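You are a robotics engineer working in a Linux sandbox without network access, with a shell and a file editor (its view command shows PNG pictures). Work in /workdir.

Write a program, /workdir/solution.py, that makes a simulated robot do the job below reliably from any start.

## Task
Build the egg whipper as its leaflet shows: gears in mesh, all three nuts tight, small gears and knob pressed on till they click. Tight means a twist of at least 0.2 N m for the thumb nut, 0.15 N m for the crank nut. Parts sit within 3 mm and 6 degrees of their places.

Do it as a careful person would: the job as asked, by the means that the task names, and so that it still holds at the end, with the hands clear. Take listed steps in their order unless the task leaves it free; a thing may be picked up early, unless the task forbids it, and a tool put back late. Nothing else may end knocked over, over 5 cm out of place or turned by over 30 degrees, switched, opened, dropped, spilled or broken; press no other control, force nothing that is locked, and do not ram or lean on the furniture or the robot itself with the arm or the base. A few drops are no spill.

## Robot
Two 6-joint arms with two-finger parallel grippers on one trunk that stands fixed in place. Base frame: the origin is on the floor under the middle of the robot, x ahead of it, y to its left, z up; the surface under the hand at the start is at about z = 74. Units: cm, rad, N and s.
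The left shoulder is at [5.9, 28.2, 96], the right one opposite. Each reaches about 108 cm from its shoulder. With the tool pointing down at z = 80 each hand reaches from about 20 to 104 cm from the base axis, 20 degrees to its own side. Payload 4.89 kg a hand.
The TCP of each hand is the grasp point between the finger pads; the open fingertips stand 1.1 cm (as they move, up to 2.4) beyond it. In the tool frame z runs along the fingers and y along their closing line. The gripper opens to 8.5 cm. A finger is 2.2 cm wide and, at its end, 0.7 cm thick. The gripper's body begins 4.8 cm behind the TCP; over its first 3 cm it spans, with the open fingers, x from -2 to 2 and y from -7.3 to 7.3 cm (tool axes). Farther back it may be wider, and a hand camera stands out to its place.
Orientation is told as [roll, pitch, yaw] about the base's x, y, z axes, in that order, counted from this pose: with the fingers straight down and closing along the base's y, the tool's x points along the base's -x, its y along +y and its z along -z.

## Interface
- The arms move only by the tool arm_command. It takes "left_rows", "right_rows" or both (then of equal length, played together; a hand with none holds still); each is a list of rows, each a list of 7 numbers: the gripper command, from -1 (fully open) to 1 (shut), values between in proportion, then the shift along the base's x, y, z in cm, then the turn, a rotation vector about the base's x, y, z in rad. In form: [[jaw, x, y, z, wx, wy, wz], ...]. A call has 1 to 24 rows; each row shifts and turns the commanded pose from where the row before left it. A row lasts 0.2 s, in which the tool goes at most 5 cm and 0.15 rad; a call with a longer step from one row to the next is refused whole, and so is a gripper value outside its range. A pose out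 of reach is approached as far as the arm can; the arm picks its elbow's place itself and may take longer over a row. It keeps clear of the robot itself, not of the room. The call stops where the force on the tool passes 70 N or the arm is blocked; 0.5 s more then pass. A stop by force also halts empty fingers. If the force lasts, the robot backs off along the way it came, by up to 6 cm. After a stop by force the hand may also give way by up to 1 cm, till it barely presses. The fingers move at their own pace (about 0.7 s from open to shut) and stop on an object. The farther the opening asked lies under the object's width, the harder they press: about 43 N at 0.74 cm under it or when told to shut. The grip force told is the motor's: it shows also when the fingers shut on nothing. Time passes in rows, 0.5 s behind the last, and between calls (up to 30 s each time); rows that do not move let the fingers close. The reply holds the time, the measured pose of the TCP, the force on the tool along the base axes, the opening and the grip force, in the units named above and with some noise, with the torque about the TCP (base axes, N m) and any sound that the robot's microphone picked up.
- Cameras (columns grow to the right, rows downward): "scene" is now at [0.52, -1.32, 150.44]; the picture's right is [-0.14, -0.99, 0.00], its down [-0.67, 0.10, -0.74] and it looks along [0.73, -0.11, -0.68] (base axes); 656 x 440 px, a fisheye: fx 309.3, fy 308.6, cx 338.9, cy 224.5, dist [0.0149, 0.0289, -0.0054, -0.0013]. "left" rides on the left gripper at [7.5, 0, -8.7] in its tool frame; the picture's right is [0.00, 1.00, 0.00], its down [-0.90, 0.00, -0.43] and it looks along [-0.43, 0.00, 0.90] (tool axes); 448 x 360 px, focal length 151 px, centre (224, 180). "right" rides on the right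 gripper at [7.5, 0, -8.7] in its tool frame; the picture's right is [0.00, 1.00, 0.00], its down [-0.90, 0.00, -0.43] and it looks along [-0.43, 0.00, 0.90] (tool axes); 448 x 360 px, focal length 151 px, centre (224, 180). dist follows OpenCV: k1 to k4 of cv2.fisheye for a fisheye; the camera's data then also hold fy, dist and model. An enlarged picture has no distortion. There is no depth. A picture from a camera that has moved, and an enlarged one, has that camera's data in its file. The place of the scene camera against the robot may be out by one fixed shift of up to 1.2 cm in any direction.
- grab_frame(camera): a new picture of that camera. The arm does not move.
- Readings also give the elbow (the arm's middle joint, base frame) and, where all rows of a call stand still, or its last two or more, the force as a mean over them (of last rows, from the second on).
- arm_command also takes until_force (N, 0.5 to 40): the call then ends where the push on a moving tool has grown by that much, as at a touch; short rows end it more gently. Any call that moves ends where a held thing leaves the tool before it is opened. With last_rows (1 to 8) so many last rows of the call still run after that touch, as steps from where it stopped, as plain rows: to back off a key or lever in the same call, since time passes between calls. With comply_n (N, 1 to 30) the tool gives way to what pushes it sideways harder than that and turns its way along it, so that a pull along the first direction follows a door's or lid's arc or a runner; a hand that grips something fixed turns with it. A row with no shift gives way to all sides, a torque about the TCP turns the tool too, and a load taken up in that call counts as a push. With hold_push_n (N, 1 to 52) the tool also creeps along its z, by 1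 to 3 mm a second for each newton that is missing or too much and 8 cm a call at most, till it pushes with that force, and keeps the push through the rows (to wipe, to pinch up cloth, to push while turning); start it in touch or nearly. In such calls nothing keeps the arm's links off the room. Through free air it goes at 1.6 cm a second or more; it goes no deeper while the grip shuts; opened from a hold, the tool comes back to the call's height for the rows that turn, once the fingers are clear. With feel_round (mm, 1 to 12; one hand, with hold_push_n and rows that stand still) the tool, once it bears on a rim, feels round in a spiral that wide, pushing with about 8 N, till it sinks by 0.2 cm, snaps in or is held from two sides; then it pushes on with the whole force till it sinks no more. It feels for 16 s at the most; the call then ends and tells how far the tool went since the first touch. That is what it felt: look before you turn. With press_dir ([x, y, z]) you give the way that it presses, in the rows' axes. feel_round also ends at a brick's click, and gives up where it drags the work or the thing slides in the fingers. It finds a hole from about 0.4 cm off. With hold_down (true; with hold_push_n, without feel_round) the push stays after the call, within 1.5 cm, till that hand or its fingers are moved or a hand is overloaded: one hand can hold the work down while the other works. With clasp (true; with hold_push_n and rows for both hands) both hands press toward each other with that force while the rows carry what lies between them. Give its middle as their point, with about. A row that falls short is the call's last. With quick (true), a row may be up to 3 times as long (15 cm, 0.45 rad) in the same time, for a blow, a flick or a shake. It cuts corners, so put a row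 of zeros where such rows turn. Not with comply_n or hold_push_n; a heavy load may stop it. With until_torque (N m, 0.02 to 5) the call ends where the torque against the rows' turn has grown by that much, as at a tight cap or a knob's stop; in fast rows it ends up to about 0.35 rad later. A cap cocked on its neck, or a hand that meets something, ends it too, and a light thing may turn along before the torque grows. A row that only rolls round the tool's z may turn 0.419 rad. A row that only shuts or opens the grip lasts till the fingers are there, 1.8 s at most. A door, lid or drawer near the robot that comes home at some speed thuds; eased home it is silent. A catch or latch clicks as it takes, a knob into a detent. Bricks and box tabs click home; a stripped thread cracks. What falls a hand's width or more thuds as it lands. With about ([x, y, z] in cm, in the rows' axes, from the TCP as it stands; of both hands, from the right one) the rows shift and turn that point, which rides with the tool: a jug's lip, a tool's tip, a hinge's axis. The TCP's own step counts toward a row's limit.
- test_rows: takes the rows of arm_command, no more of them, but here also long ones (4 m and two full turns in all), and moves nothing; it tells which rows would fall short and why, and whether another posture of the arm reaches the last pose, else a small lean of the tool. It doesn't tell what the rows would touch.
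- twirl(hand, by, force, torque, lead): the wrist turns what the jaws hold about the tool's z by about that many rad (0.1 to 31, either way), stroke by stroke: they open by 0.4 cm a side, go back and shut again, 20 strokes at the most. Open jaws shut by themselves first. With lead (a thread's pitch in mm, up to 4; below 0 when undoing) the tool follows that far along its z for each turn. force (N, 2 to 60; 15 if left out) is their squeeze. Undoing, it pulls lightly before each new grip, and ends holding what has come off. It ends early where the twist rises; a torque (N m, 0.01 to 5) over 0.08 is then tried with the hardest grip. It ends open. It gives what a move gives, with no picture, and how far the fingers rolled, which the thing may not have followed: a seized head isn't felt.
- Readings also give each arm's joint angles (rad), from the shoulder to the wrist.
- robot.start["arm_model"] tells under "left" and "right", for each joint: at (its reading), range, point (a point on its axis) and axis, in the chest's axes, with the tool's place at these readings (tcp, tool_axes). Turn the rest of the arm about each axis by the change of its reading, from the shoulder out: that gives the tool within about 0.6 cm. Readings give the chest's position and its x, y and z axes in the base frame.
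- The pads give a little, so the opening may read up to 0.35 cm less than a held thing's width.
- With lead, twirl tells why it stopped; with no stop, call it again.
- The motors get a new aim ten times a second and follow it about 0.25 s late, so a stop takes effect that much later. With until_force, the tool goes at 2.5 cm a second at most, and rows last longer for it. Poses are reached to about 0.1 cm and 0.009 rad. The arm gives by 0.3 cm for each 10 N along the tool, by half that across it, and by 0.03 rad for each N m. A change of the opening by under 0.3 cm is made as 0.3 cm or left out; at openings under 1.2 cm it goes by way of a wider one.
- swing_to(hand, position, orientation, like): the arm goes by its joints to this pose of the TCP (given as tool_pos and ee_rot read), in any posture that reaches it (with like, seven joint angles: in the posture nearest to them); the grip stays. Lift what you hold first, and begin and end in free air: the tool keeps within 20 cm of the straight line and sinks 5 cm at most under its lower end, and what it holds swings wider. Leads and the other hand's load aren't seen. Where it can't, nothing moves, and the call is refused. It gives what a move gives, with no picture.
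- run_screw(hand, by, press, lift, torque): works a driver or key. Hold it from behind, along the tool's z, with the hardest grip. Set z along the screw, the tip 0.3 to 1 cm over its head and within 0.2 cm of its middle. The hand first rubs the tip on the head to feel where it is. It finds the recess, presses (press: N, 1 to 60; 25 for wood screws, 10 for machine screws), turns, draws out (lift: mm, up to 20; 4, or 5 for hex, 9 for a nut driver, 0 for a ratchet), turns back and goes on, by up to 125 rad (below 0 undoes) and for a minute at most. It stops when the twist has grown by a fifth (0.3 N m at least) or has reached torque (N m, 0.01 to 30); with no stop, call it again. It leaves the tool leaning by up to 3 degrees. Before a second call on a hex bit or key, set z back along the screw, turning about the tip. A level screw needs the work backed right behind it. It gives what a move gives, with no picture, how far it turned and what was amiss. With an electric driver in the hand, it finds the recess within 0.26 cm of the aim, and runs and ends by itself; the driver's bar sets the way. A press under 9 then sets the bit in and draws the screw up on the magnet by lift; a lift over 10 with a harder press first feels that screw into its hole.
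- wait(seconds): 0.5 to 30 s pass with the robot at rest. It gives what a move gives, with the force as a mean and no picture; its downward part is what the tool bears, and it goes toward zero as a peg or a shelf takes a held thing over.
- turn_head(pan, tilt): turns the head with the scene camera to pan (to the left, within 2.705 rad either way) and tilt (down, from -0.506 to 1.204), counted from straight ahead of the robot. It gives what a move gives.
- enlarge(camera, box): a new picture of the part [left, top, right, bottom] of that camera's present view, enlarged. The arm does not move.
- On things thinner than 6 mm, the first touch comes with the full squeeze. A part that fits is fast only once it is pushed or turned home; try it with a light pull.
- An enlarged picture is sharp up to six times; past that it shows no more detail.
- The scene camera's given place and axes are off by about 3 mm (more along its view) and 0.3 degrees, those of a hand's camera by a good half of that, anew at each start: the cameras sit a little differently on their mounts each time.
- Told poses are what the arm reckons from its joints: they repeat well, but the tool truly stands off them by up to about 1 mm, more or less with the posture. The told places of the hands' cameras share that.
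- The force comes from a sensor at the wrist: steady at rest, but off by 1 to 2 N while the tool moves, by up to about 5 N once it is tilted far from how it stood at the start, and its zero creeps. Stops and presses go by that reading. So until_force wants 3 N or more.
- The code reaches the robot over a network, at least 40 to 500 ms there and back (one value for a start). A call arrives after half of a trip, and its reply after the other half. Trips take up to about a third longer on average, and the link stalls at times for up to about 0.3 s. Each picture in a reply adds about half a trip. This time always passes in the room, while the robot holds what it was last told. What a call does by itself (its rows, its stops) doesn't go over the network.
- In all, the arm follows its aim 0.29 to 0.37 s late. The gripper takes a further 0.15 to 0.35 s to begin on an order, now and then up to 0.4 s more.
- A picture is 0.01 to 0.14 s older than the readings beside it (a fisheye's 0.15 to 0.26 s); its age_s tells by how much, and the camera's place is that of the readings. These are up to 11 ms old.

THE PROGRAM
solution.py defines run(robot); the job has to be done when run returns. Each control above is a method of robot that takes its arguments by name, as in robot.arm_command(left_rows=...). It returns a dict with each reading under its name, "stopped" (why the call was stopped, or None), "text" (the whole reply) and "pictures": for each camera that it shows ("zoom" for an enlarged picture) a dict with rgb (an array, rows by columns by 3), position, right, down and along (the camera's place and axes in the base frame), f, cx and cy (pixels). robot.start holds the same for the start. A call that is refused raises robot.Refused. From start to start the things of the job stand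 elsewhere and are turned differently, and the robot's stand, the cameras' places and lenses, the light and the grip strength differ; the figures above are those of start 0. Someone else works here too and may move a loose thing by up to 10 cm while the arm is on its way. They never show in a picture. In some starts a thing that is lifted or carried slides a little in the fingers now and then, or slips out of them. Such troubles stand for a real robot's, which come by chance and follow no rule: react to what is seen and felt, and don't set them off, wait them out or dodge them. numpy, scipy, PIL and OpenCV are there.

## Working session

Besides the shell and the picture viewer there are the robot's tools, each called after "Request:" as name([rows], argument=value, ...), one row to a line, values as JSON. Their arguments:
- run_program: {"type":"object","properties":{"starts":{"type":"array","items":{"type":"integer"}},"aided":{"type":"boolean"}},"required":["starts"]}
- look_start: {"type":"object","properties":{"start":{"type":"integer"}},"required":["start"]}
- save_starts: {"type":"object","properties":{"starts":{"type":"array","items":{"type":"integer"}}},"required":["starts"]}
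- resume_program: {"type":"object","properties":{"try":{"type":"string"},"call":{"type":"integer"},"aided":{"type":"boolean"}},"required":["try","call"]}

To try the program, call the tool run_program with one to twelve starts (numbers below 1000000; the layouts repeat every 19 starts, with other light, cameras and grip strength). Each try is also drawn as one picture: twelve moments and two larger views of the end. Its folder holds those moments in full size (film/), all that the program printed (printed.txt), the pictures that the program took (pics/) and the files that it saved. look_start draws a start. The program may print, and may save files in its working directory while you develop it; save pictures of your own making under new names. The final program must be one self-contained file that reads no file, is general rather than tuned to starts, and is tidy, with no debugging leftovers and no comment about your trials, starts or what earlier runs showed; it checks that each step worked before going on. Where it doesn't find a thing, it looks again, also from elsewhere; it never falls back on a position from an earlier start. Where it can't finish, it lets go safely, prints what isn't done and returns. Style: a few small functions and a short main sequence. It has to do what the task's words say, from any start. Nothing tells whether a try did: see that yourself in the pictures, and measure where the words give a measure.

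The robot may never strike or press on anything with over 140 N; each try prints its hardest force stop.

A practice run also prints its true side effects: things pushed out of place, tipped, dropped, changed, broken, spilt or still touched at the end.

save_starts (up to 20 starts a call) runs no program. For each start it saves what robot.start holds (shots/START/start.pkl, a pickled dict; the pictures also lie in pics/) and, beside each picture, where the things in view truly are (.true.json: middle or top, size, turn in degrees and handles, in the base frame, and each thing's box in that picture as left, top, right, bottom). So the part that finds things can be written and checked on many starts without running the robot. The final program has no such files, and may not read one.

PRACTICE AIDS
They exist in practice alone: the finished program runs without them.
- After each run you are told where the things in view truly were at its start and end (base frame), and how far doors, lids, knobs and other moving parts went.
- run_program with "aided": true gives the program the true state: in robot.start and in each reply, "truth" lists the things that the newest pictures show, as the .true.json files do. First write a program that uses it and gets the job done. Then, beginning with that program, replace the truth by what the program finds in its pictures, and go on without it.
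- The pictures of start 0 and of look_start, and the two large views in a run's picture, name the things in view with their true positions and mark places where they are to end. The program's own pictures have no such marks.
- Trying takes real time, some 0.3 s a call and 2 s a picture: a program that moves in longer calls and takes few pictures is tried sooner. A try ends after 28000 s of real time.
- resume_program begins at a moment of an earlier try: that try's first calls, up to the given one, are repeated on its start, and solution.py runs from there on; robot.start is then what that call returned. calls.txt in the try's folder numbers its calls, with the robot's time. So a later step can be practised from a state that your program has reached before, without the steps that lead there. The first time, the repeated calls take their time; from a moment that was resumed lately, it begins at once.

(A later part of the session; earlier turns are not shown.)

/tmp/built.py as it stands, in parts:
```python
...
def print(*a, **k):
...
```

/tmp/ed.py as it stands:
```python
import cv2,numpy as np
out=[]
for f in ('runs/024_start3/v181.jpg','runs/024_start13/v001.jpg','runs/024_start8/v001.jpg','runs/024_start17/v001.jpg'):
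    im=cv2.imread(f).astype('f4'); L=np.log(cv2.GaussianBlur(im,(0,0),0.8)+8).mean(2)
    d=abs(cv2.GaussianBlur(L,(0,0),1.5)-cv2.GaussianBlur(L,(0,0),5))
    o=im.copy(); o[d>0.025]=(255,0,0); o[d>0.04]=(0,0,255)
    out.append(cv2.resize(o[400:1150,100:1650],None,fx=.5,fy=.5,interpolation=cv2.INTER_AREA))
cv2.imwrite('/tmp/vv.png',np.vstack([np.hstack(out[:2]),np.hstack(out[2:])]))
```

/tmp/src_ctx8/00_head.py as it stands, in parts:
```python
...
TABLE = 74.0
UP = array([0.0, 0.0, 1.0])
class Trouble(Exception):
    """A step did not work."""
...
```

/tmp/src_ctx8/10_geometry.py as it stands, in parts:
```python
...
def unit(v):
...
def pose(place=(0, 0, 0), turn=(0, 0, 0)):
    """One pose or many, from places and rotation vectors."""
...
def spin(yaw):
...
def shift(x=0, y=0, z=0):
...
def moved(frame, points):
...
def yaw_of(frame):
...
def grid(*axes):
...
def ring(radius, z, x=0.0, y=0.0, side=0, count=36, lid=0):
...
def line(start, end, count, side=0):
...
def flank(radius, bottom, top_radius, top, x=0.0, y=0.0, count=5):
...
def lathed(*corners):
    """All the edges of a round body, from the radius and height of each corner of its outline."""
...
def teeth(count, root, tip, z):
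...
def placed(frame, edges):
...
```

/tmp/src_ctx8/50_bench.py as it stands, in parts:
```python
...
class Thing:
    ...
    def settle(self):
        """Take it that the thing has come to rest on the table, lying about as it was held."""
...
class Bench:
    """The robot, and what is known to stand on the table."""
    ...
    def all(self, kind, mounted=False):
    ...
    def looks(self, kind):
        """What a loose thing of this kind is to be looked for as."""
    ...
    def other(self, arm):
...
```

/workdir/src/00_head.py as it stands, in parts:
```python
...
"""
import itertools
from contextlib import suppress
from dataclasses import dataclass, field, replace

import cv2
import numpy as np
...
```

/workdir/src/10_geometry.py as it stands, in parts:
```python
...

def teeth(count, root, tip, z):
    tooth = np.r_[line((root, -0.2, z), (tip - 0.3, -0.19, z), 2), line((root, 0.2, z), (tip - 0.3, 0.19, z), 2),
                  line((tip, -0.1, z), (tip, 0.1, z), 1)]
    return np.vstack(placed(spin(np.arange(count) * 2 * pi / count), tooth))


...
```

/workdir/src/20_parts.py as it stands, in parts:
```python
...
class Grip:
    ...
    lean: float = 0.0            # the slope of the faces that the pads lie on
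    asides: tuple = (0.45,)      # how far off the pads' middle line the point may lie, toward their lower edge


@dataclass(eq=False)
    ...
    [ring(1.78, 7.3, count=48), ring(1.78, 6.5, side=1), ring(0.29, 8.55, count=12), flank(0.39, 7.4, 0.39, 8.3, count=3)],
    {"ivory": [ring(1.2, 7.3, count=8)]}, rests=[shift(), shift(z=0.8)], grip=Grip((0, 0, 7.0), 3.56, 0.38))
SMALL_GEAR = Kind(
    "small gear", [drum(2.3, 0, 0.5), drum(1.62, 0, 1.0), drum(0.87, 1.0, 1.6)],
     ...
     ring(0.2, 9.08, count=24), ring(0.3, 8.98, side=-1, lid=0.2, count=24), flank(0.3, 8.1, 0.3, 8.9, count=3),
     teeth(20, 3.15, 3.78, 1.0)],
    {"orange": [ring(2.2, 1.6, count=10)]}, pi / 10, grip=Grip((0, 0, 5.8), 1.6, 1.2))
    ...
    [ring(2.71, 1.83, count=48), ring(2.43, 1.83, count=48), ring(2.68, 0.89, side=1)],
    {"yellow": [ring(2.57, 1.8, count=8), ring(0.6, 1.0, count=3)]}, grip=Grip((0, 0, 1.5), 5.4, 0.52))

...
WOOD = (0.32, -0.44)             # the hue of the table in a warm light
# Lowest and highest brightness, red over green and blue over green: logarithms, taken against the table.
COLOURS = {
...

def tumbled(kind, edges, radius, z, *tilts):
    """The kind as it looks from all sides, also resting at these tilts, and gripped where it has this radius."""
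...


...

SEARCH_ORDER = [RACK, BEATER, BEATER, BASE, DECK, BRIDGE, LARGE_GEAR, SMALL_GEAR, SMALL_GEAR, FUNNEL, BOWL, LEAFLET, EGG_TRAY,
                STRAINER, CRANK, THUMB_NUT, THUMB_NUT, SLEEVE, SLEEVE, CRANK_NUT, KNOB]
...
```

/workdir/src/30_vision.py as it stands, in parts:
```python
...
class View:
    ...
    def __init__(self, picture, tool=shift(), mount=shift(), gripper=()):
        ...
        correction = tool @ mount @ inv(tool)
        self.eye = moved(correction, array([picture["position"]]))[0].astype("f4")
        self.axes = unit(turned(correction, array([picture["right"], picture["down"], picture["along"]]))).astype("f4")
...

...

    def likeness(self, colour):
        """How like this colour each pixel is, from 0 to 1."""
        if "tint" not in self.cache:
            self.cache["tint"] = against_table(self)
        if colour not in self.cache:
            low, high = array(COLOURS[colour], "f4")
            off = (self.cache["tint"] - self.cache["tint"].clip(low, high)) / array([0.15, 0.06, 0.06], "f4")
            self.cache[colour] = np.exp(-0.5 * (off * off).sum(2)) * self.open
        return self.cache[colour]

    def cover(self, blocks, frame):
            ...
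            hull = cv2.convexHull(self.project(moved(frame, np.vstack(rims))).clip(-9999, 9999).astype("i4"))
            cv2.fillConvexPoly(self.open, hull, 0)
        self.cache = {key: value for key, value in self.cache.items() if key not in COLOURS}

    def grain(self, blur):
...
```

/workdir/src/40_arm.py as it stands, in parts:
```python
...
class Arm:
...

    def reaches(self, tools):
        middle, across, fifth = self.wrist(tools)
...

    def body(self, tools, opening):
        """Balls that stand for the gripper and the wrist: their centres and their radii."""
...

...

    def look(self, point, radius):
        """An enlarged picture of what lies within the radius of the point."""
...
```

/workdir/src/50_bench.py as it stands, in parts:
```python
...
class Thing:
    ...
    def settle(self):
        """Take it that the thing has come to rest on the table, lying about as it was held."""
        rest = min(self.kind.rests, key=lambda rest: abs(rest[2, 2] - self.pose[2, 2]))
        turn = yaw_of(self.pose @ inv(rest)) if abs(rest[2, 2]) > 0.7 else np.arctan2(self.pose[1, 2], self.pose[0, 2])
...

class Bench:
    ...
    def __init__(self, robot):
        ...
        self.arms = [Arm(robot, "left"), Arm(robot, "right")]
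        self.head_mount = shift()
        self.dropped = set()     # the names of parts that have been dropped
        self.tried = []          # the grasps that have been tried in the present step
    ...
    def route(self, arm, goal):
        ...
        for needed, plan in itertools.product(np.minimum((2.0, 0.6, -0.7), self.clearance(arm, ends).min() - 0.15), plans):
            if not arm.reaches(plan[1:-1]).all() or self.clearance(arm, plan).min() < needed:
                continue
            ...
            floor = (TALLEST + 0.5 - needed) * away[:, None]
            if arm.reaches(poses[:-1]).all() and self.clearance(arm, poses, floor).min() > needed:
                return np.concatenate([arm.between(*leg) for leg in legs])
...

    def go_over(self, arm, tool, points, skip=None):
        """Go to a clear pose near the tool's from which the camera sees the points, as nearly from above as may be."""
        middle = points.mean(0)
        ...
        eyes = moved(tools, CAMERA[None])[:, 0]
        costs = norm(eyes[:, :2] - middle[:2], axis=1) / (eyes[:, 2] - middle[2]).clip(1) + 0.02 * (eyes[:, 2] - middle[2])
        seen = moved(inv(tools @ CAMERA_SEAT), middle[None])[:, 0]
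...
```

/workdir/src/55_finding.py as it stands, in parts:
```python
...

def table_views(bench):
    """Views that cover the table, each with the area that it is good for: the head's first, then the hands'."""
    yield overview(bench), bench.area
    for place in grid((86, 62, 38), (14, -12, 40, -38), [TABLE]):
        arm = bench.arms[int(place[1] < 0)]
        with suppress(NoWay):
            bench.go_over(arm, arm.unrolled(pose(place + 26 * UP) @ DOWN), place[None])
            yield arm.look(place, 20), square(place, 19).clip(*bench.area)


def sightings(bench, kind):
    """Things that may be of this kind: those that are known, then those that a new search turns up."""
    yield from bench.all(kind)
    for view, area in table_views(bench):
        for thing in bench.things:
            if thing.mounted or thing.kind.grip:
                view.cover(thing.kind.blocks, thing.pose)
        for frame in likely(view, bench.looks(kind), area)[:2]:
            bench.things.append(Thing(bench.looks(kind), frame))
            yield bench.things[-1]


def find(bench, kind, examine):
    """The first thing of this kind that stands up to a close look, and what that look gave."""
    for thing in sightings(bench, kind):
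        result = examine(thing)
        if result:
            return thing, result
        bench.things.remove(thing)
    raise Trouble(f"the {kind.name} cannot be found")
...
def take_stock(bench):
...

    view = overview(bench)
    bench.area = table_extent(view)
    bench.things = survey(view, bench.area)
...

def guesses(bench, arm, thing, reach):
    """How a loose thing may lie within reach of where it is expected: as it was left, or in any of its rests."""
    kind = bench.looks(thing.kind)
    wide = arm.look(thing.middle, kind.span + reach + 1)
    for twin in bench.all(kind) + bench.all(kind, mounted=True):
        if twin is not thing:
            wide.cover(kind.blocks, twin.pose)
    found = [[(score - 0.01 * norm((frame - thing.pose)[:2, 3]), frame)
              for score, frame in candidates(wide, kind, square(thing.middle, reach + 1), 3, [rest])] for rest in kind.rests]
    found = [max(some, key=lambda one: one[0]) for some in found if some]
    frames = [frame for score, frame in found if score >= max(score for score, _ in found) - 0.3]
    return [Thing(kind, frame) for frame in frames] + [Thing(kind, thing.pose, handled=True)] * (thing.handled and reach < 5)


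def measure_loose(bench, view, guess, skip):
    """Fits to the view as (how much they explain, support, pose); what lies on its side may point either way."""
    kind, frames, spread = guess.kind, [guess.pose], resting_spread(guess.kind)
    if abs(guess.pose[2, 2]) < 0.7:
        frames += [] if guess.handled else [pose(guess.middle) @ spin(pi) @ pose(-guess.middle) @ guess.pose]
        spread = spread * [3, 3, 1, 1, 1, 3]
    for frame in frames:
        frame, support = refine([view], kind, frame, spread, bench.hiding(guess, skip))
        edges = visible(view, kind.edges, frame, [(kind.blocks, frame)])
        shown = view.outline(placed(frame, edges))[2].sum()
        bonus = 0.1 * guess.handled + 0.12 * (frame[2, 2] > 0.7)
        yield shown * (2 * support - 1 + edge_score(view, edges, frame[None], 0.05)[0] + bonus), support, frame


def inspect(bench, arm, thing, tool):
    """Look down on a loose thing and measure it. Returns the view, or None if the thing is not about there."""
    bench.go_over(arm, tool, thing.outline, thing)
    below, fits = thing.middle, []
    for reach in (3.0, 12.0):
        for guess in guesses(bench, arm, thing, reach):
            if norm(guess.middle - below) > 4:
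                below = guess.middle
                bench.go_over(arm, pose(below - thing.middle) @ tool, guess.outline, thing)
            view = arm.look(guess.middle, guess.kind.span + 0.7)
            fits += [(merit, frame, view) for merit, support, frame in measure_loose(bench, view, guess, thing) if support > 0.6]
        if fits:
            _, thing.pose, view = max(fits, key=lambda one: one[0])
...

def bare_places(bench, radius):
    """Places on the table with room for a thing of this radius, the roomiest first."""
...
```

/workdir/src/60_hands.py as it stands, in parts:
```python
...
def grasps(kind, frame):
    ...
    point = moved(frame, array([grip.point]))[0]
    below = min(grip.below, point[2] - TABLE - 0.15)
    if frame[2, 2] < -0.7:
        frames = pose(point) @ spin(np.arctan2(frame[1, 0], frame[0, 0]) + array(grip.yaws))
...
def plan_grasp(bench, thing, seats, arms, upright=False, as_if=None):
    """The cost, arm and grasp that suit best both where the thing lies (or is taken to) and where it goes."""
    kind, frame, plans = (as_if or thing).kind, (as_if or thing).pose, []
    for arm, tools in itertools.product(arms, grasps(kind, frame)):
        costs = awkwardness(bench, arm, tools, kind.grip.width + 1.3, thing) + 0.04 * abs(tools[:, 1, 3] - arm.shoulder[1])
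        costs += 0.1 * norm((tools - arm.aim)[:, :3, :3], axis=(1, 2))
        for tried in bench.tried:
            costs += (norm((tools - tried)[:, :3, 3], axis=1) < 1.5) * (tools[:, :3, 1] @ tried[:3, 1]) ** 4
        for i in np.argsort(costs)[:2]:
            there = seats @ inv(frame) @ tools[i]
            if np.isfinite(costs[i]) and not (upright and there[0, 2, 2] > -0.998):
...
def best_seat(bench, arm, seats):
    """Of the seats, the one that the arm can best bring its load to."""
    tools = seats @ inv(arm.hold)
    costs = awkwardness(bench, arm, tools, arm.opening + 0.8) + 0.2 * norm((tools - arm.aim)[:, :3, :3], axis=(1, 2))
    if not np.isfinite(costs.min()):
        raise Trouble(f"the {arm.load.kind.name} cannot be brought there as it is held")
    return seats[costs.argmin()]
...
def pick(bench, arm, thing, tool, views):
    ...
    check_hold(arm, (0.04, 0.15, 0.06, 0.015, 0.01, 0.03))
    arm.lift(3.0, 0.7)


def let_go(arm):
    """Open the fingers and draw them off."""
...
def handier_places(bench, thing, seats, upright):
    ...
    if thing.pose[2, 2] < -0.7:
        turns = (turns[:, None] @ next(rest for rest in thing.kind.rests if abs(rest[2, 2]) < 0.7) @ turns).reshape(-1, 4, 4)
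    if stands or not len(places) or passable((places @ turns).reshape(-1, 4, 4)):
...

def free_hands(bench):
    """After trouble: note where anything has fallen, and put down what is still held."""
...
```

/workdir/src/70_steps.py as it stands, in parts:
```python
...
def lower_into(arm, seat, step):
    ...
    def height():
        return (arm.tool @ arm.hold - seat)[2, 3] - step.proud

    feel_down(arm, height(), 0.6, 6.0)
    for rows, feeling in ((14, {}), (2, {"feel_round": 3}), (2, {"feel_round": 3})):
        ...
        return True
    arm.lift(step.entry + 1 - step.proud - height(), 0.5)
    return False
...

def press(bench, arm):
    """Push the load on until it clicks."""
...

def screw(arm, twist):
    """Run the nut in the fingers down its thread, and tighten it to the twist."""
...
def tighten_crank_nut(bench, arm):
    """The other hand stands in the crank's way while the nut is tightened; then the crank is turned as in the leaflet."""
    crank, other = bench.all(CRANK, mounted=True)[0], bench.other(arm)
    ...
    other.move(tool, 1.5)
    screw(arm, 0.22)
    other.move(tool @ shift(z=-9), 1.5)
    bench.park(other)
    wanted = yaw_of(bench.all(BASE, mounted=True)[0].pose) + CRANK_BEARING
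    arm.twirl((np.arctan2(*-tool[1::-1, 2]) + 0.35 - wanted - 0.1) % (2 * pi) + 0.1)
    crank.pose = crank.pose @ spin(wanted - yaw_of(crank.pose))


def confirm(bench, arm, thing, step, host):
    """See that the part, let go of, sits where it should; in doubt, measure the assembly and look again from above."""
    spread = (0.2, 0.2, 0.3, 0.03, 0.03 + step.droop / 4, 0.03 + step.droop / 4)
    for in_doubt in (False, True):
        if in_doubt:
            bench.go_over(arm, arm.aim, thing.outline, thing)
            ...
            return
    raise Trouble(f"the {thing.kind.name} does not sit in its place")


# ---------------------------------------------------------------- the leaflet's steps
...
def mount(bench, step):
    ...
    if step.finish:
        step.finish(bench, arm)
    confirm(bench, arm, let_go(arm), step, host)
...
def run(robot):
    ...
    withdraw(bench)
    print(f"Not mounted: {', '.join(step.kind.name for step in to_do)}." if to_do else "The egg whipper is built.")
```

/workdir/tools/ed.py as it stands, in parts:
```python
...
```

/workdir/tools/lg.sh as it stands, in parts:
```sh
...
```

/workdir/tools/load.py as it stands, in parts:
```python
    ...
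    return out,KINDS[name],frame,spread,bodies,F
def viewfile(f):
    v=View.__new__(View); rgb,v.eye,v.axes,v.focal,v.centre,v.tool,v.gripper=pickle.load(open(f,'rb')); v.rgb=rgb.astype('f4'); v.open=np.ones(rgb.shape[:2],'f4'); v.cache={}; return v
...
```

View /tmp/vv.png

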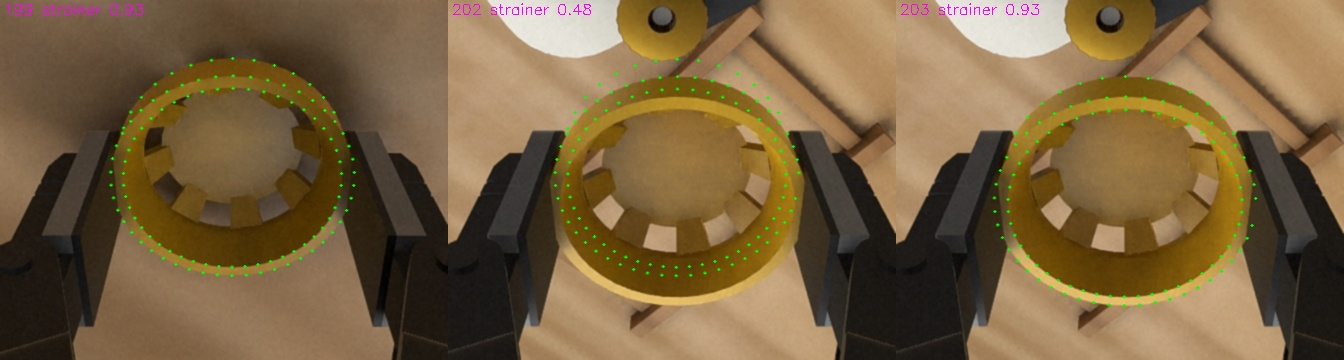

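```bash
cd /workdir; python3 - <<'E'
exec(open('tools/ed.py').read())
s1('00_head','import itertools\n','import itertools\nimport re\n')
# ---- parts
s1('20_parts','''toward their lower edge
''','''toward their lower edge
    short: float = 0.0           # how far short of its seat it is when the fingertips meet the host
''')
s1('20_parts','grip=Grip((0, 0, 7.0), 3.56, 0.38))','\n    grip=Grip((0, 0, 7.0), 3.56, 1.3, short=0.75))')
s1('20_parts','shift(z=0.8)], \n','shift(z=0.8)],\n')
s1('20_parts','grip=Grip((0, 0, 1.5), 5.4, 0.52))','grip=Grip((0, 0, 1.5), 5.4, 1.25, short=0.65))')
s1('10_geometry','''    return np.vstack(placed(spin(np.arange(count) * 2 * pi / count), tooth))''','''    tooth[:, 8] = lid
    return np.vstack(placed(spin(np.arange(count) * 2 * pi / count), tooth))''')
s1('10_geometry','def teeth(count, root, tip, z):','def teeth(count, root, tip, z, lid=0):')
s1('20_parts','teeth(20, 3.15, 3.78, 1.0)]','teeth(20, 3.15, 3.78, 1.0, lid=1)]')
between('src/20_parts.py','def tumbled(','SEARCH_ORDER =','''def resting(edges, point, turn):
    """The pose in which a body with these edges lies on the table, turned so and with the point over the origin."""
    frame = turn @ pose(-array(point))
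    return shift(z=-moved(frame, edges[:, :3])[:, 2].min()) @ frame


def tumbled(kind, edges, radius, z, *tilts, spots=None):
    """A round kind as it looks from all sides, also resting at these tilts, and gripped where it has this radius."""
    return replace(kind, edges=edges, spots=spots or {next(iter(kind.spots)): ring(0.6 * radius, z, count=8)},
                   rests=kind.rests + [resting(np.vstack(edges), (0, 0, z), pose(turn=(0, tilt, 0))) for tilt in tilts],
                   grip=Grip((0, 0, z), 2 * radius, 1.3, tuple(np.arange(12) * pi / 6), STEEP, asides=(0.45, -0.45)))


def tumbled_crank():
    """The crank as it looks from all sides; it is turned over by its ends."""
    edges = np.r_[CRANK.edges, placed(shift(z=-1), CRANK.edges[CRANK.edges[:, 2] == 1])]
    turns = [*pose(turn=(0, pi / 2, 0)) @ spin([pi / 2, -pi / 2]), pose(turn=(0, pi + 0.226, 0))]
    return replace(CRANK, edges=edges, spots={"silver": line((0.8, 0, 0.5), (5, 0, 0.5), 5)},
                   rests=CRANK.rests + [resting(edges, (2.72, 0, 0.5), turn) for turn in turns],
                   grip=Grip((2.72, 0, 0.5), 7.44, 1.3, (pi / 2, -pi / 2), STEEP, asides=(0.45, -0.45)))


# What a part is looked for as, once it has been dropped.
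TUMBLED = {kind.name: kind for kind in (
    replace(DECK, lean=0.2), replace(BRIDGE, lean=0.2), tumbled_crank(),
    tumbled(BEATER, [lathed((1.2, 5.3), (1.48, 5.85), (1.48, 6.5), (1.78, 6.5), (1.78, 7.3), (0.39, 7.3), (0.39, 8.4)),
                     flank(0.22, 4.0, 0.22, 5.2, count=3)], 1.78, 6.9, 1.47),
    tumbled(SMALL_GEAR, [lathed((0.45, 0), (1.62, 0), (1.62, 1.0), (0.87, 1.0), (0.87, 1.6), (0.42, 1.6)),
                         teeth(12, 1.75, 2.38, 0.25)], 2.36, 0.25, 1.25, pi),
    tumbled(LARGE_GEAR, [LARGE_GEAR.edges, ring(3.02, 0, lid=-1), ring(0.52, 0, lid=-1, count=16)], 0.8, 4.8, 1.95,
            spots={"orange": ring(2.2, 0.8, count=10)}),
    tumbled(SLEEVE, [lathed((0.45, 0), (0.88, 0), (0.88, 2.7), (0.45, 2.7))], 0.9, 1.35, pi / 2),
    tumbled(THUMB_NUT, [lathed((0.5, 0), (0.78, 0), (0.78, 0.45), (1.35, 0.45), (1.36, 1.5), (0.42, 1.5))], 1.38, 0.9, pi / 2, pi),
    tumbled(CRANK_NUT, [lathed((0.38, 0), (0.7, 0), (0.7, 0.44), (1.21, 0.44), (1.21, 1.16), (0.8, 1.56))], 1.22, 0.8, pi / 2, pi),
    tumbled(FUNNEL, [lathed((0.45, 0.1), (0.7, 0.5), (0.72, 4.25), (2.68, 5.55), (2.7, 6.68), (2.43, 6.68))], 2.7, 6.15, pi / 2, 1.2, pi),
    tumbled(STRAINER, [lathed((1.5, 0), (2.38, 0.89), (2.68, 0.89), (2.71, 1.83), (2.43, 1.83))], 2.7, 1.3, pi / 2, pi))}

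''')
# ---- vision
s1('30_vision','''    def likeness(self, colour):
        """How like this colour each pixel is, from 0 to 1."""
        if "tint" not in self.cache:
            self.cache["tint"] = against_table(self)
        if colour not in self.cache:
            low, high = array(COLOURS[colour], "f4")
            off = (self.cache["tint"] - self.cache["tint"].clip(low, high)) / array([0.15, 0.06, 0.06], "f4")
            self.cache[colour] = np.exp(-0.5 * (off * off).sum(2)) * self.open
        return self.cache[colour]
''','''    @cached_property
    def tints(self):
        return against_table(self)

    def likeness(self, colour):
        """How like this colour each pixel is, from 0 to 1."""
        if colour not in self.cache:
            off = (self.tints - self.tints.clip(*array(COLOURS[colour], "f4"))) / TINT_NOISE
            self.cache[colour] = np.exp(-0.5 * (off * off).sum(2)) * self.open
        return self.cache[colour]

    def changed_since(self, before):
        """Where the picture differs from an earlier one of the same view, with a wide margin."""
        change = cv2.GaussianBlur(self.tints - cv2.resize(before.tints, self.open.shape[::-1]), (0, 0), 3)
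        return cv2.dilate((norm(change / TINT_NOISE, axis=2) > 2.5).astype("f4"), np.ones((71, 71)))

    def limit(self, mask):
        """Look only where the mask is 1."""
        self.open[:] = mask
        self.cache = {key: value for key, value in self.cache.items() if key not in COLOURS}
''')
s1('30_vision','''            cv2.fillConvexPoly(self.open, hull, 0)
        self.cache = {key: value for key, value in self.cache.items() if key not in COLOURS}
''','''            self.limit(cv2.fillConvexPoly(self.open, hull, 0))
''')
s1('00_head','from dataclasses import dataclass, field, replace\n','from dataclasses import dataclass, field, replace\nfrom functools import cached_property\n')
s1('20_parts','''# Lowest and highest brightness''','''TINT_NOISE = array([0.15, 0.06, 0.06], "f4")
# Lowest and highest brightness''')
# ---- arm
between('src/40_arm.py','    def reaches(','    def body(','''    def reaches(self, tools, slack=0.0):
        """Whether the arm can take the poses; with a slack of 1 the limits are stretched as far as they go."""
        middle, across, fifth = self.wrist(tools)
        stretch = norm(middle - 10 * unit(fifth) + 13.6 * self.sign * across - self.shoulder, axis=-1)
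        off_trunk = middle[..., 0] - 22.5 + (self.sign * middle[..., 1]).clip(-28, 18) / 3
        margins = [2 * (80.7 - stretch), stretch - 18.5, off_trunk, 20 * (norm(fifth, axis=-1) - 0.4), 12 * (2.9 - abs(self.roll(tools)))]
        return np.min(margins, 0) > -slack

''')
s1('40_arm','''    def look(self, point, radius):''','''    def overreach(self):
        """How much farther down its load the fingertips reach than they are meant to."""
        grip, tips = self.load.kind.grip, grid((-1.1, 1.1), [0], [fingertip(self.opening)])
        return grip.point[2] - grip.below - moved(inv(self.hold), tips)[:, 2].min()

    def look(self, point, radius):''')
# ---- bench
s1('50_bench','''        rest = min(self.kind.rests, key=lambda rest: abs(rest[2, 2] - self.pose[2, 2]))''','''        rest = min(self.kind.rests, key=lambda rest: abs(rest - self.pose)[2, :3] @ (0.1, 0.1, 1))''')
s1('50_bench','''        self.head_mount = shift()
''','''        self.head_mount, self.first_view = shift(), None
        self.faults = []         # what is wrong with parts that are on for good
''')
s1('50_bench','arm.reaches(plan[1:-1]).all()','arm.reaches(plan[1:-1], 1).all()')
s1('50_bench','arm.reaches(poses[:-1]).all()','arm.reaches(poses[:-1], 1).all()')
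s1('50_bench','''    def go_over(self, arm, tool, points, skip=None):
        """Go to a clear pose near the tool's from which the camera sees the points, as nearly from above as may be."""''','''    def go_over(self, arm, tool, points, skip=None, line=UP, off=0.0):
        """Go to a clear pose near the tool's from which the camera sees the points, about this far off the line of sight."""''')
s1('50_bench','''        costs = norm(eyes[:, :2] - middle[:2], axis=1) / (eyes[:, 2] - middle[2]).clip(1) + 0.02 * (eyes[:, 2] - middle[2])''','''        costs = 1.2 * abs(norm(unit(eyes - middle) - line, axis=1) - off) + 0.02 * norm(eyes - middle, axis=1)''')
# ---- finding
between('src/55_finding.py','def table_views(','def find(','''def table_views(bench):
    """Views that cover the table, each with its area: what has changed in the head's, all of that, then the hands'."""
    view = overview(bench)
    for mask, margin in ((view.changed_since(bench.first_view), [[-2, -20], [0, 25]]), (1, 0)):
        view.limit(mask)
        yield view, bench.area + margin
    for place in grid((86, 62, 38), (14, -12, 40, -38), [TABLE]):
        arm = bench.arms[int(place[1] < 0)]
        with suppress(NoWay):
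            bench.go_over(arm, arm.unrolled(pose(place + 26 * UP) @ DOWN), place[None])
            yield arm.look(place, 20), square(place, 19).clip(*bench.area)


def sightings(bench, kind):
    """Things that may be of this kind: those that are known, then those that a new search turns up."""
    yield from bench.all(kind)
    kind, offered = bench.looks(kind), []
    for view, area in table_views(bench):
        for thing in bench.things:
            if thing.mounted or thing.kind.grip:
                view.cover(thing.kind.blocks, thing.pose)
        for thing in [Thing(kind, frame) for frame in likely(view, kind, area)[:3]]:
            if all(norm(thing.middle - middle) > 3 for middle in offered):
                offered.append(thing.middle)
                bench.things.append(thing)
                yield thing


''')
s1('55_finding','''    view = overview(bench)
    bench.area = table_extent(view)''','''    view = bench.first_view = overview(bench)
    bench.area = table_extent(view)''')
between('src/55_finding.py','def guesses(','def bare_places(','''def guesses(bench, arm, thing, reach):
    """How a loose thing may lie within reach of where it is expected, the likeliest first: in any of its rests, or as left."""
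    kind = bench.looks(thing.kind)
    wide = arm.look(thing.middle, kind.span + reach + 1)
    for twin in bench.all(kind) + bench.all(kind, mounted=True):
        if twin is not thing:
            wide.cover(kind.blocks, twin.pose)
    rated = []
    for rest in kind.rests:
        for rank, (score, frame) in enumerate(candidates(wide, kind, square(thing.middle, reach + 1), 3, [rest])):
            guess = Thing(kind, frame)
            hidden = 1 - in_sight(wide.eye, guess.outline, bench.hiding(guess, thing)).mean()
            rated.append((score - 0.08 * rank - 0.3 * hidden - 0.01 * norm(guess.middle - thing.middle), guess))
    rated.sort(key=lambda one: -one[0])
    as_left = [Thing(kind, thing.pose, handled=True)] * (thing.handled and reach < 5)
    return as_left + [guess for score, guess in rated[:6] if score > rated[0][0] - 0.3]


@dataclass
class Match:
    """A guess at how a thing lies, fitted to some views."""
    guess: Thing
    views: list
    merit: float = 0.0           # how much of the views it explains
    support: float = 1.0         # in the least favourable view


def match(bench, views, guess, skip, leaning=False):
    """Fit the guess to the views, as resting on the table or as leaning on something."""
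    kind, bodies = guess.kind, bench.hiding(guess, skip)
    spread = resting_spread(kind) * ([3, 3, 1, 1, 1, 3] if abs(guess.pose[2, 2]) < 0.7 else 1)
    frame, support = refine(views, kind, guess.pose, (0.5, 0.5, 0.8, 0.35, 0.35, 0.25) if leaning else spread, bodies)
    result = Match(replace(guess, pose=frame), views)
    bonus = 0.1 * guess.handled + 0.12 * (frame[2, 2] > 0.7) - 0.15 * leaning
    for view in views:
        if len(views) > 1:
            frame, support = refine([view], kind, result.guess.pose, (0.06, 0.06, 0.06, 0.003, 0.003, 0.01), bodies)
        edges = visible(view, kind.edges, frame, [(kind.blocks, frame)])
        shown = view.outline(placed(frame, edges))[2].sum()
        result.merit += shown * (2 * support - 1 + edge_score(view, edges, frame[None], 0.05)[0] + bonus)
        result.support = min(result.support, support)
    return result


def identify(bench, arm, thing, tool, options):
    """The best of the guesses about one place, if it is borne out from above and, in doubt, from one side as well."""
    def look_at(guess):
        return arm.look(guess.middle, guess.kind.span + 0.7)

    def ranked(matches, least):
        return sorted((one for one in matches if one.support > least), key=lambda one: -one.merit)

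    place, dropped, matches = options[0], thing.kind.name in bench.dropped, []
    tool = pose(place.middle - thing.middle) @ tool
    if norm(place.middle - thing.middle) > 4:
        bench.go_over(arm, tool, place.outline, thing)
    for guess in options:
        views, reverse = [look_at(guess)], pose(guess.middle) @ spin(pi) @ pose(-guess.middle) @ guess.pose
        either_way = [guess] + [Thing(guess.kind, reverse)] * int(abs(reverse[2, 2]) < 0.7 and not guess.handled)
        matches += [match(bench, views, one, thing) for one in either_way]
    matches = ranked(matches, 0.45)[:4]
    if matches and (dropped or matches[0].support < 0.8):
        bench.go_over(arm, tool, place.outline, thing, unit(matches[0].views[0].eye - place.middle), 0.5)
        pairs = [(one.views + [look_at(one.guess)], one.guess) for one in matches]
        matches = ranked([match(bench, views, guess, thing) for views, guess in pairs], 0.55)
        if dropped and not (matches and matches[0].support > 0.85):
            matches = ranked(matches + [match(bench, views, guess, thing, leaning=True) for views, guess in pairs], 0.55)
    return matches[0] if matches else None


def inspect(bench, arm, thing, tool):
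    """Look down on a loose thing and measure it. Returns the view, or None if the thing is not about there."""
    for reach in (3.0, 12.0):
        bench.go_over(arm, tool, thing.outline, thing)
        options = guesses(bench, arm, thing, reach)
        while options:
            together = [guess for guess in options if norm(guess.middle - options[0].middle) < 4]
            options = [guess for guess in options if guess not in together]
            with suppress(NoWay):
                found = identify(bench, arm, thing, tool, together)
                if found:
                    thing.pose = found.guess.pose
                    thing.kind = UPRIGHT[thing.kind.name] if thing.pose[2, 2] > 0.7 else found.guess.kind
                    return found.views[0]


''')
# ---- hands
s1('60_hands','''    below = min(grip.below, point[2] - TABLE - 0.15)
''','''    in_rack = frame[2, 3] > TABLE + 0.5 and point[2] > TABLE + RACK.height
    below = min(grip.below, point[2] - TABLE - in_rack * RACK.height - 0.15)
''')
s1('60_hands','''        for tried in bench.tried:
''','''        costs += 2 * ~in_sight(moved(tools, CAMERA[None])[:, 0], moved(frame, array([kind.grip.point])), roofs)[:, 0]
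        for tried in bench.tried:
''')
s1('60_hands','''(as_if or thing).pose, []
''','''(as_if or thing).pose, []
    roofs = [(plate.kind.blocks[:1], plate.pose) for one in (DECK, BRIDGE) for plate in bench.all(one, mounted=True)]
''')
s1('60_hands','there = seats @ inv(frame) @ tools[i]','there = shift(z=kind.grip.short) @ seats @ inv(frame) @ tools[i]')
s1('60_hands','''    tools = seats @ inv(arm.hold)
''','''    tools = shift(z=arm.load.kind.grip.short + max(arm.overreach(), 0) * (arm.load.kind.grip.short > 0)) @ seats @ inv(arm.hold)
''')
s1('60_hands','''    arm.lift(3.0, 0.7)
''','''    arm.lift(3.0, 0.7)
    if not arm.holds():
        raise Trouble(f"the {kind.name} has slid out of the grip")
''')
s1('60_hands','''        turns = (turns[:, None] @ next(rest for rest in thing.kind.rests if abs(rest[2, 2]) < 0.7) @ turns).reshape(-1, 4, 4)''','''        side = next(rest for rest in thing.kind.rests if abs(rest[2, 2]) < 0.7)
        turns = (turns[:, None] @ side @ (spin(ACROSS) if thing.kind.period > pi else turns)).reshape(-1, 4, 4)''')
between('src/60_hands.py','def free_hands(',None,'''def put_back(bench, arm):
    """Let go of the load where it was taken from, however it hangs in the fingers, or take note that it has fallen."""
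    if arm.opening > 0.15 and norm(arm.tool @ arm.hold - arm.source) > 1.0:
        bench.travel(arm, shift(z=5) @ arm.source @ inv(arm.hold))
        feel_down(arm, 5)
    kept, thing = arm.holds(), let_go(arm)
    if not kept:
        thing.settle()
        thing.handled = False
        bench.dropped.add(thing.kind.name)


def free_hands(bench):
    """After trouble: put down what is still held, on a bare place if it has been carried off."""
    for arm in sorted(bench.arms, key=lambda arm: bool(arm.load)):
        arm.read(bench.robot.wait(seconds=0.5))
        arm.aim = arm.tool
        if arm.holds() and (arm.tool @ arm.hold)[2, 2] > 0.7 and norm(arm.tool @ arm.hold - arm.source) > 5:
            with suppress(Trouble):
                places = array(bare_places(bench, arm.load.kind.radius + 2.0)).reshape(-1, 1, 4, 4)
                set_down(bench, arm, (places @ ANY_TURN[::3]).reshape(-1, 4, 4))
        if arm.load:
            put_back(bench, arm)
''')
s1('60_hands','    if not np.isfinite(costs.min()):\n        raise Trouble(f"the {arm.load.kind.name} cannot be brought','    if not np.isfinite(costs).any():\n        raise Trouble(f"the {arm.load.kind.name} cannot be brought')
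# ---- steps
s1('70_steps','''        return (arm.tool @ arm.hold - seat)[2, 3] - step.proud

''','''        return (arm.tool @ arm.hold - seat)[2, 3] - proud

    if arm.overreach() > 0.3:
        raise Trouble(f"the {step.kind.name} has ridden up in the fingers")
    proud = max(step.proud, step.kind.grip.short and step.kind.grip.short + arm.overreach())
''')
s1('70_steps','arm.lift(step.entry + 1 - step.proud - height(), 0.5)','arm.lift(step.entry + 1 - proud - height(), 0.5)')
s1('70_steps','def press(bench, arm):','def press(bench, arm, step):')
between('src/70_steps.py','def screw(','    """The other hand stands','''def screw(bench, arm, step, twist):
    """Run the nut in the fingers down its thread until it takes well over the twist; the hand follows it down."""
    seated, rolled = arm.aim[2, 3] + arm.overreach() - step.proud, 0.0
    for _ in range(6):
        reply = arm.twirl(31, torque=1.4 * twist, lead=THREAD_PITCH)
        rolled, why = rolled + reply.get("fingers rolled", 0), reply["stopped"] or ""
        arm.open_to(step.kind.grip.width + 1.2)
        arm.lift(seated + step.proud * max(1 - rolled / THREAD_ROLL, 0) - arm.aim[2, 3])
        if "rose to the torque" in why or any(float(held) > 1.15 * twist for held in re.findall(r"([\\d.]+) N m", why)):
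            return
    bench.faults.append(f"the {step.kind.name} is not tight")


def tighten_thumb_nut(bench, arm, step):
    screw(bench, arm, step, 0.2)


def tighten_crank_nut(bench, arm, step):
''')
s1('70_steps','    screw(arm, 0.22)\n','    screw(bench, arm, step, 0.15)\n')
s1('70_steps','''# mm
''','''# mm
THREAD_ROLL = 38.0               # about how far a nut turns from the end of its thread to its seat
''')
s1('70_steps','step.finish(bench, arm)','step.finish(bench, arm, step)')
s1('70_steps','''            return
    raise Trouble(f"the {thing.kind.name} does not sit in its place")
''','''            return
    if not step.finish:
        raise Trouble(f"the {thing.kind.name} does not sit in its place")
    thing.pose, thing.mounted = seat, True
''')
s1('70_steps','''    """See that the part, let go of, sits where it should; in doubt, measure the assembly and look again from above."""''','''    """See that the part, let go of, sits where it should; in doubt, measure the assembly and look again from above.

    For a part that has clicked or been tightened, that is proof enough.
    """''')
s1('70_steps','''    print(f"Not mounted: {', '.join(step.kind.name for step in to_do)}." if to_do else "The egg whipper is built.")''','''    faults = bench.faults + [f"the {step.kind.name} is not mounted" for step in to_do]
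    print(f"Not done: {', '.join(faults)}." if faults else "The egg whipper is built.")''')
E
cat tools/dry.py | head -60; cat tools/build.sh
```

```text
"""kinematic dry run of the whole program on the surveyed layouts (no vision, no physics)"""
exec(open('/workdir/tools/load.py').read())
import os,traceback
from multiprocessing import Pool
def things_of(s):
    f=f'/workdir/cache/things{s}.pkl'
    if not os.path.exists(f):
        d=saved(s); v=View(mosaic([d['scene',i] for i in (4,1,0,2,3,5)])); A=table_extent(v); out=[(t.kind.name,t.pose) for t in survey(v,A)]
        pickle.dump((out,A),open(f,'wb'))
    return pickle.load(open(f,'rb'))
class R:
    class Refused(Exception): pass
    start={s+k:v for s,p in(('left',[69,28,104]),('right',[54,-27,108])) for k,v in (('_tool_pos',p),('_ee_rot',[0,0,0]),('_opening',8.5),('_contact_force',[0,0,0]),('_moment',[0,0,0]))}
ROWS=[0]
def follow(s,poses,**o):
    path=np.r_[[s.aim],poses]; assert norm(np.diff(path[:,:3,3],axis=0),axis=1).max()<5.01 and norm(turn_of(path[1:]@inv(path[:-1])),axis=1).max()<.151
    if not s.reaches(path[-1]): print('  unreachable',s.side,path[-1,:3,3])
    ROWS[0]+=len(poses); s.aim=s.tool=path[-1]; s.opening=(1-s.jaw)*4.25 if not s.load else s.load.kind.grip.width; return {'stopped':None}
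Arm.follow=follow; Arm.look=lambda *a:'view'; Arm.twirl=lambda s,*a,**k:{'stopped':'twist'}
def check_hold(arm,*a): arm.load.pose=arm.tool@arm.hold; arm.opening=arm.load.kind.grip.width
def refine(v,k,F,*a,**o): return F,1
def inspect(bench,arm,thing,tool):
    bench.go_over(arm, tool, thing.outline, thing); return 'view'
def turn_to_fit(*a): pass
def press(b,a): pass
STEPS=[Step(s.kind,s.host,s.place,s.entry,s.marks,s.proud,press if s.finish and s.finish.__name__=='press' else s.finish,s.which,s.droop) for s in STEPS]
def lower_into(arm,seat,step): arm.move(seat@inv(arm.hold)); return True
def set_down(bench,arm,places):
    place=best_seat(bench,arm,places); bench.travel(arm,shift(z=2.0)@place@inv(arm.hold)); arm.move(place@inv(arm.hold)); NOTE.append('relay(%s %d,%d->%d,%d %s)'%(arm.load.kind.name,*P0[0],*place[:2,3],'up' if place[2,2]>.7 else 'lying')); let_go(arm)
_pick=pick; P0=[0]; NOTE=[]
def pick(bench,arm,thing,tool,v):
    P0[0]=thing.pose[:2,3]; NOTE.append('%s%s'%(arm.side[0],'' if tool[2,2]<-.98 else '%.0f'%np.degrees(np.arccos(-tool[2,2])))); _pick(bench,arm,thing,tool,v)
def one(s):
    global overview
    cv2.setNumThreads(1); del NOTE[:]; t0=time.process_time(); ROWS[0]=0
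    T,A=things_of(s); TS=pickle.load(open('/workdir/cache/truth_scene.pkl','rb'))[s]; b=Bench(R); b.area=A; t0=time.process_time()
    d=saved(s); V=View(mosaic([d['scene',i] for i in (4,1,0,2,3,5)]))
    def overview(b):
        for a in b.arms: b.park(a)
        return V
    for k in dict.fromkeys(SEARCH_ORDER):
        tr=[F for n,F,_ in TS if n==k.name]; de=[F for n,F in T if n==k.name]
        use=tr+[F for F in de if not any(norm((F-G)[:2,3])<4 for G in tr)]
        b.things+=[Thing(k,F,k is BASE) for F in use[:SEARCH_ORDER.count(k)]]
    for st in STEPS:
        if not b.all(st.kind): NOTE.append('NO '+st.kind.name); b.things.append(Thing(st.kind,shift(40,30,74)@st.kind.rests[0]))
        try: mount(b,st)
        except Trouble as e: NOTE.append('\n  TROUBLE %s at %s: %s'%(st.kind.name,b.all(st.kind)[0].pose[:3,3],e)); break
        except Exception: NOTE.append(traceback.format_exc()); break
    return '%d cpu%.0f rows%d '%(s,time.process_time()-t0,ROWS[0])+' '.join(NOTE)
if __name__=='__main__':
    for r in Pool(2).imap(one,[int(a) for a in sys.argv[1:]] or range(19)): print(r,flush=True)
#!/bin/bash
# usage: build.sh [dev main file]; concatenates src/*.py (+ optional dev tail) into solution.py
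cd /workdir
first=1; : > /tmp/built.py
for f in src/[0-9]*.py "$@"; do [ $first = 1 ] || printf '\n\n' >> /tmp/built.py; first=0; cat $f >> /tmp/built.py; done
python3 -m py_compile /tmp/built.py && cp /tmp/built.py solution.py && wc -l solution.py
```

```bash
cd /workdir; python3 - <<'E'
exec(open('tools/ed.py').read())
s1('40_arm','''    def look(self, point, radius):''','''    def short(self):
        """How far short of its seat the load is when the fingertips meet the host."""
        return max(self.load.kind.grip.short + self.overreach(), 0) if self.load.kind.grip.short else 0

    def look(self, point, radius):''')
s1('60_hands','shift(z=arm.load.kind.grip.short + max(arm.overreach(), 0) * (arm.load.kind.grip.short > 0))','shift(z=arm.short())')
s1('70_steps','max(step.proud, step.kind.grip.short and step.kind.grip.short + arm.overreach())','max(step.proud, arm.short())')
s1('70_steps','''    other.move(tool @ shift(z=-9), 1.5)
    bench.park(other)
    wanted = yaw_of(bench.all(BASE, mounted=True)[0].pose) + CRANK_BEARING
    arm.twirl((np.arctan2(*-tool[1::-1, 2]) + 0.35 - wanted - 0.1) % (2 * pi) + 0.1)
    crank.pose = crank.pose @ spin(wanted - yaw_of(crank.pose))
''','''    with suppress(Trouble):
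        other.move(tool @ shift(z=-9), 1.5)
        bench.park(other)
        wanted = yaw_of(bench.all(BASE, mounted=True)[0].pose) + CRANK_BEARING
        arm.twirl((np.arctan2(*-tool[1::-1, 2]) + 0.35 - wanted - 0.1) % (2 * pi) + 0.1)
        crank.pose = crank.pose @ spin(wanted - yaw_of(crank.pose))
''')
sub('tools/dry.py',("{'stopped':'twist'}","{'stopped':'rose to the torque'}"),('def press(b,a): pass','def press(b,a,s): pass'),('arm.move(seat@inv(arm.hold)); return True','arm.move(shift(z=max(step.proud,arm.short()))@seat@inv(arm.hold)); return True'),('if not s.reaches(path[-1]):','if not s.reaches(path[-1],1):'),('b.area=A;','b.area=A; b.first_view=None;'),
 ("def check_hold(arm,*a): arm.load.pose=arm.tool@arm.hold; arm.opening=arm.load.kind.grip.width","def check_hold(arm,*a): arm.load.pose=arm.tool@arm.hold; arm.opening=arm.load.kind.grip.width"))
E
cat > tools/drop3.py <<'E'
def _truth(b, kind, near):
    T = [t for t in b.robot.truth if t['name'] == _TRUE.get(kind.name, kind.name)]
    T.sort(key=lambda t: norm(array(t['centre'][:2]) - near[:2]))
    return [(t['centre'], t.get('tilt')) for t in T[:1]]
_inspect = inspect
def inspect(b, arm, thing, tool):
    v = _inspect(b, arm, thing, tool)
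    log('  INSPECT', thing.kind.name, v is not None, thing.pose[:3, 3], 'tilt %.0f' % np.degrees(np.arccos(thing.pose[2, 2].clip(-1, 1))), 'TRUE', _truth(b, thing.kind, thing.middle)); return v
def _get(b, kind, seats, upright, got):
    got.append(fetch(b, kind, seats, upright)); check_hold(got[-1])
def _drop(b, kind, n, dice):
    seats = _base(b).pose @ shift(0, 0, 16) @ ANY_TURN; upright = kind in (SMALL_GEAR, THUMB_NUT, CRANK_NUT, KNOB); got = []
    b.tried.clear()
    if not persist(b, _get, kind, seats, upright, got): return log('NOFETCH', n, kind.name)
    arm = got[-1]; thing = arm.load
    for k in range(30):
        at = arm.source[:3, 3] + np.r_[dice.normal(0, 2 + k / 4, 2), dice.uniform(7, 14)]
        tilt = dice.uniform(.2, .9) if kind not in (DECK, BRIDGE) else 0.1
        goals = (pose(at) @ ANY_TURN[dice.integers(8)::8] @ pose(turn=(0, tilt, 0)))[:, None] @ ANY_TURN[::2]
        if norm((at - _base(b).pose[:3, 3])[:2]) < 11: continue
        try: seat = best_seat(b, arm, goals.reshape(-1, 4, 4)); b.travel(arm, seat @ inv(arm.hold)); break
        except Trouble: pass
    arm.open_to(kind.grip.width + 1.0); arm.open_to(0); log('DROP', n, kind.name, 'at', arm.aim[:3, 3], 'call', b.robot.n); free_hands(b)
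    hide = [t for t in b.all(kind) if t is not thing]
    for t in hide: t.mounted = True
    t0 = b.robot.t; b.tried.clear()
    try:
        ok = persist(b, _get, kind, seats, upright, got)
        log('RECOVERED' if ok else 'FAILED', n, kind.name, 'in %.0f s' % (b.robot.t - t0))
        if ok:
            arm = got[-1]; log('  INHAND', _truth(b, kind, arm.load.middle)); arm.lift(3.0)
        free_hands(b)
        return ok
    finally:
        for t in hide: t.mounted = False
def run(robot):
    b = Bench(_Robot(robot)); take_stock(b); dice = np.random.default_rng(int(abs(b.things[0].pose[0, 3]) * 1000)); lost = set()
    for step in STEPS[:2]: persist(b, mount, step)
    for n, kind in enumerate(_DROPS):
        try:
            if kind not in lost and not _drop(b, kind, n, dice): lost.add(kind)
        except Exception:
            log(_tb.format_exc()); lost.add(kind)
            try: withdraw(b)
            except Exception as e: log('FREE', e)
    log('END cpu %.0f real %.0f' % (_tm.process_time(), _tm.time() - _T0))
_DROPS = [BEATER, SMALL_GEAR, CRANK_NUT, CRANK, SMALL_GEAR, THUMB_NUT, LARGE_GEAR, STRAINER, KNOB, CRANK_NUT, SLEEVE, FUNNEL]
E
sed -i "s/def viewfile(f):/def viewfile(f):/" tools/load.py; tools/build.sh tools/dev.py tools/drop3.py; OMP_NUM_THREADS=1 python3 tools/dry.py 0 3 7 12 2>&1 | cut -c1-250
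```

```text
1834 solution.py
0 cpu14 rows1088 r l r r r r r l l l l l l l l39 relay(knob 56,34->37,33 up) l r r
3 cpu15 rows1094 r l r r l r r l l l l NO thumb nut l l l l39 relay(knob 85,41->75,43 up) l r r
7 cpu14 rows1085 r l r r r r r l l l l l l l l32 relay(knob 80,22->55,35 up) l r r
12 cpu14 rows1149 r l r r r r r l l l l l r l l39 relay(knob 82,27->36,22 up) l r r
```

```bash
cd /workdir; cat > /tmp/nov.py <<'E'
exec(open('/workdir/tools/load.py').read())
def overviews(run,s):
    fs=sorted(glob.glob(f'/workdir/runs/{run:03d}_start{s}/pics/*zoom.json'),key=lambda f:int(f.split('/')[-1].split('_')[0])); fs=[f for f in fs if json.load(open(f))['position'][2]>140]
    return [fs[i:i+6] for i in range(0,len(fs)-5,6)]
def ov(fs): return View(mosaic([picview(f.replace('.json','.png')) for f in fs]))
if __name__=='__main__':
  ims=[]
  for run,s,i in ((25,38,-1),(25,43,2),(25,45,1),(25,52,2)):
    O=overviews(run,s); a,b=ov(O[0]),ov(O[i]); m=b.changed_since(a); print(len(O),m.mean(),a.rgb.shape,b.rgb.shape)
    ims.append((b.rgb*(0.35+0.65*m[...,None])).clip(0,255).astype('u1'))
  sheet(ims,2,(660,500))
E
OMP_NUM_THREADS=1 python3 /tmp/nov.py
```

```text
8 0.2117257 (1171, 1734, 3) (1171, 1734, 3)
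6 0.13298307 (1171, 1734, 3) (1171, 1734, 3)
12 0.14156218 (1171, 1734, 3) (1171, 1734, 3)
12 0.10996625 (1171, 1734, 3) (1171, 1734, 3)
```

View /tmp/vv.png

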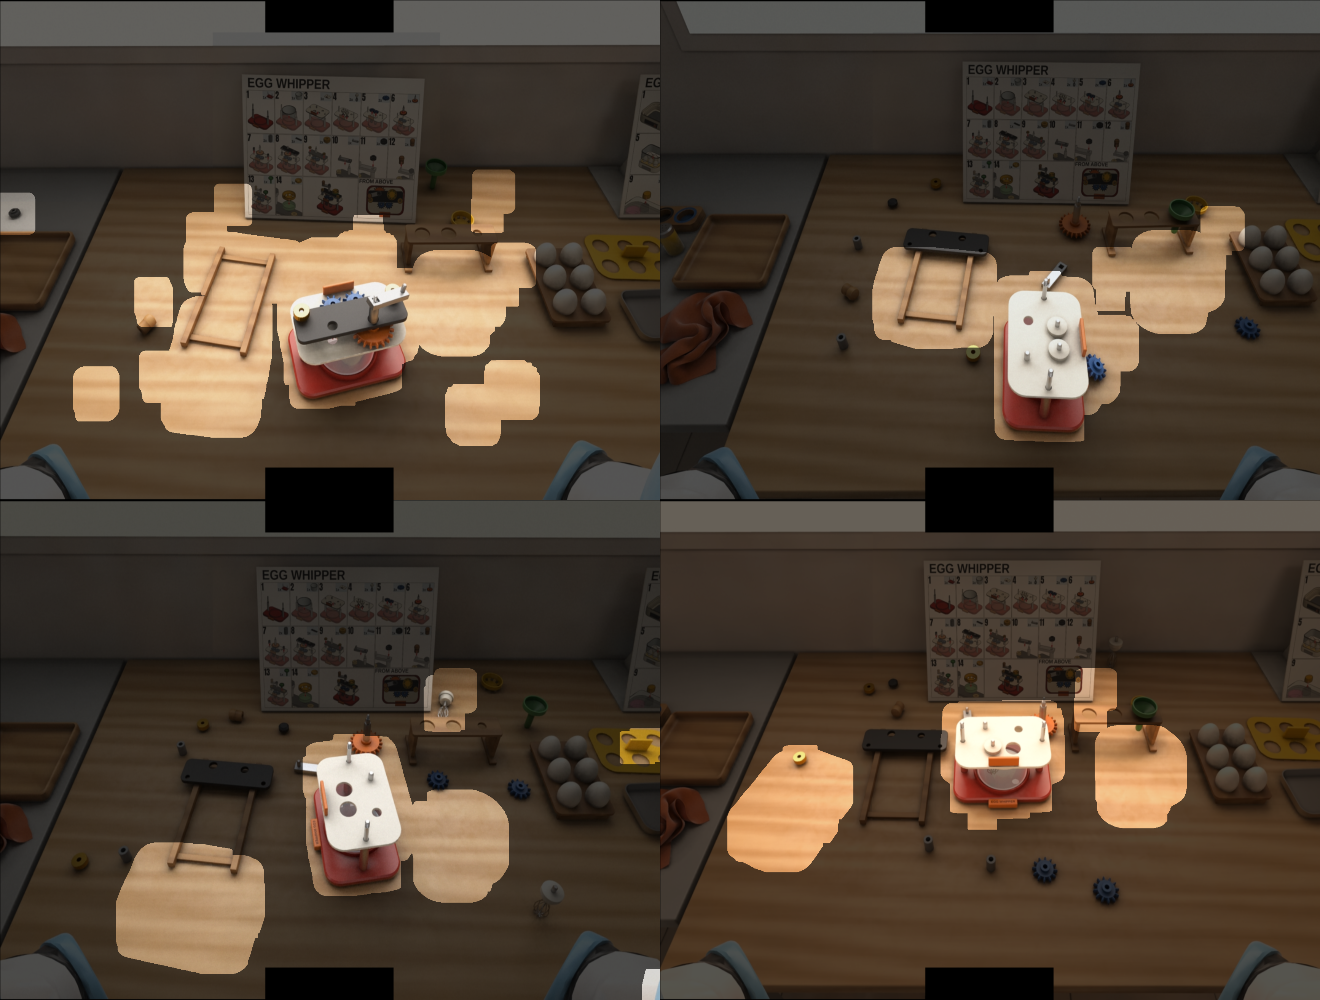

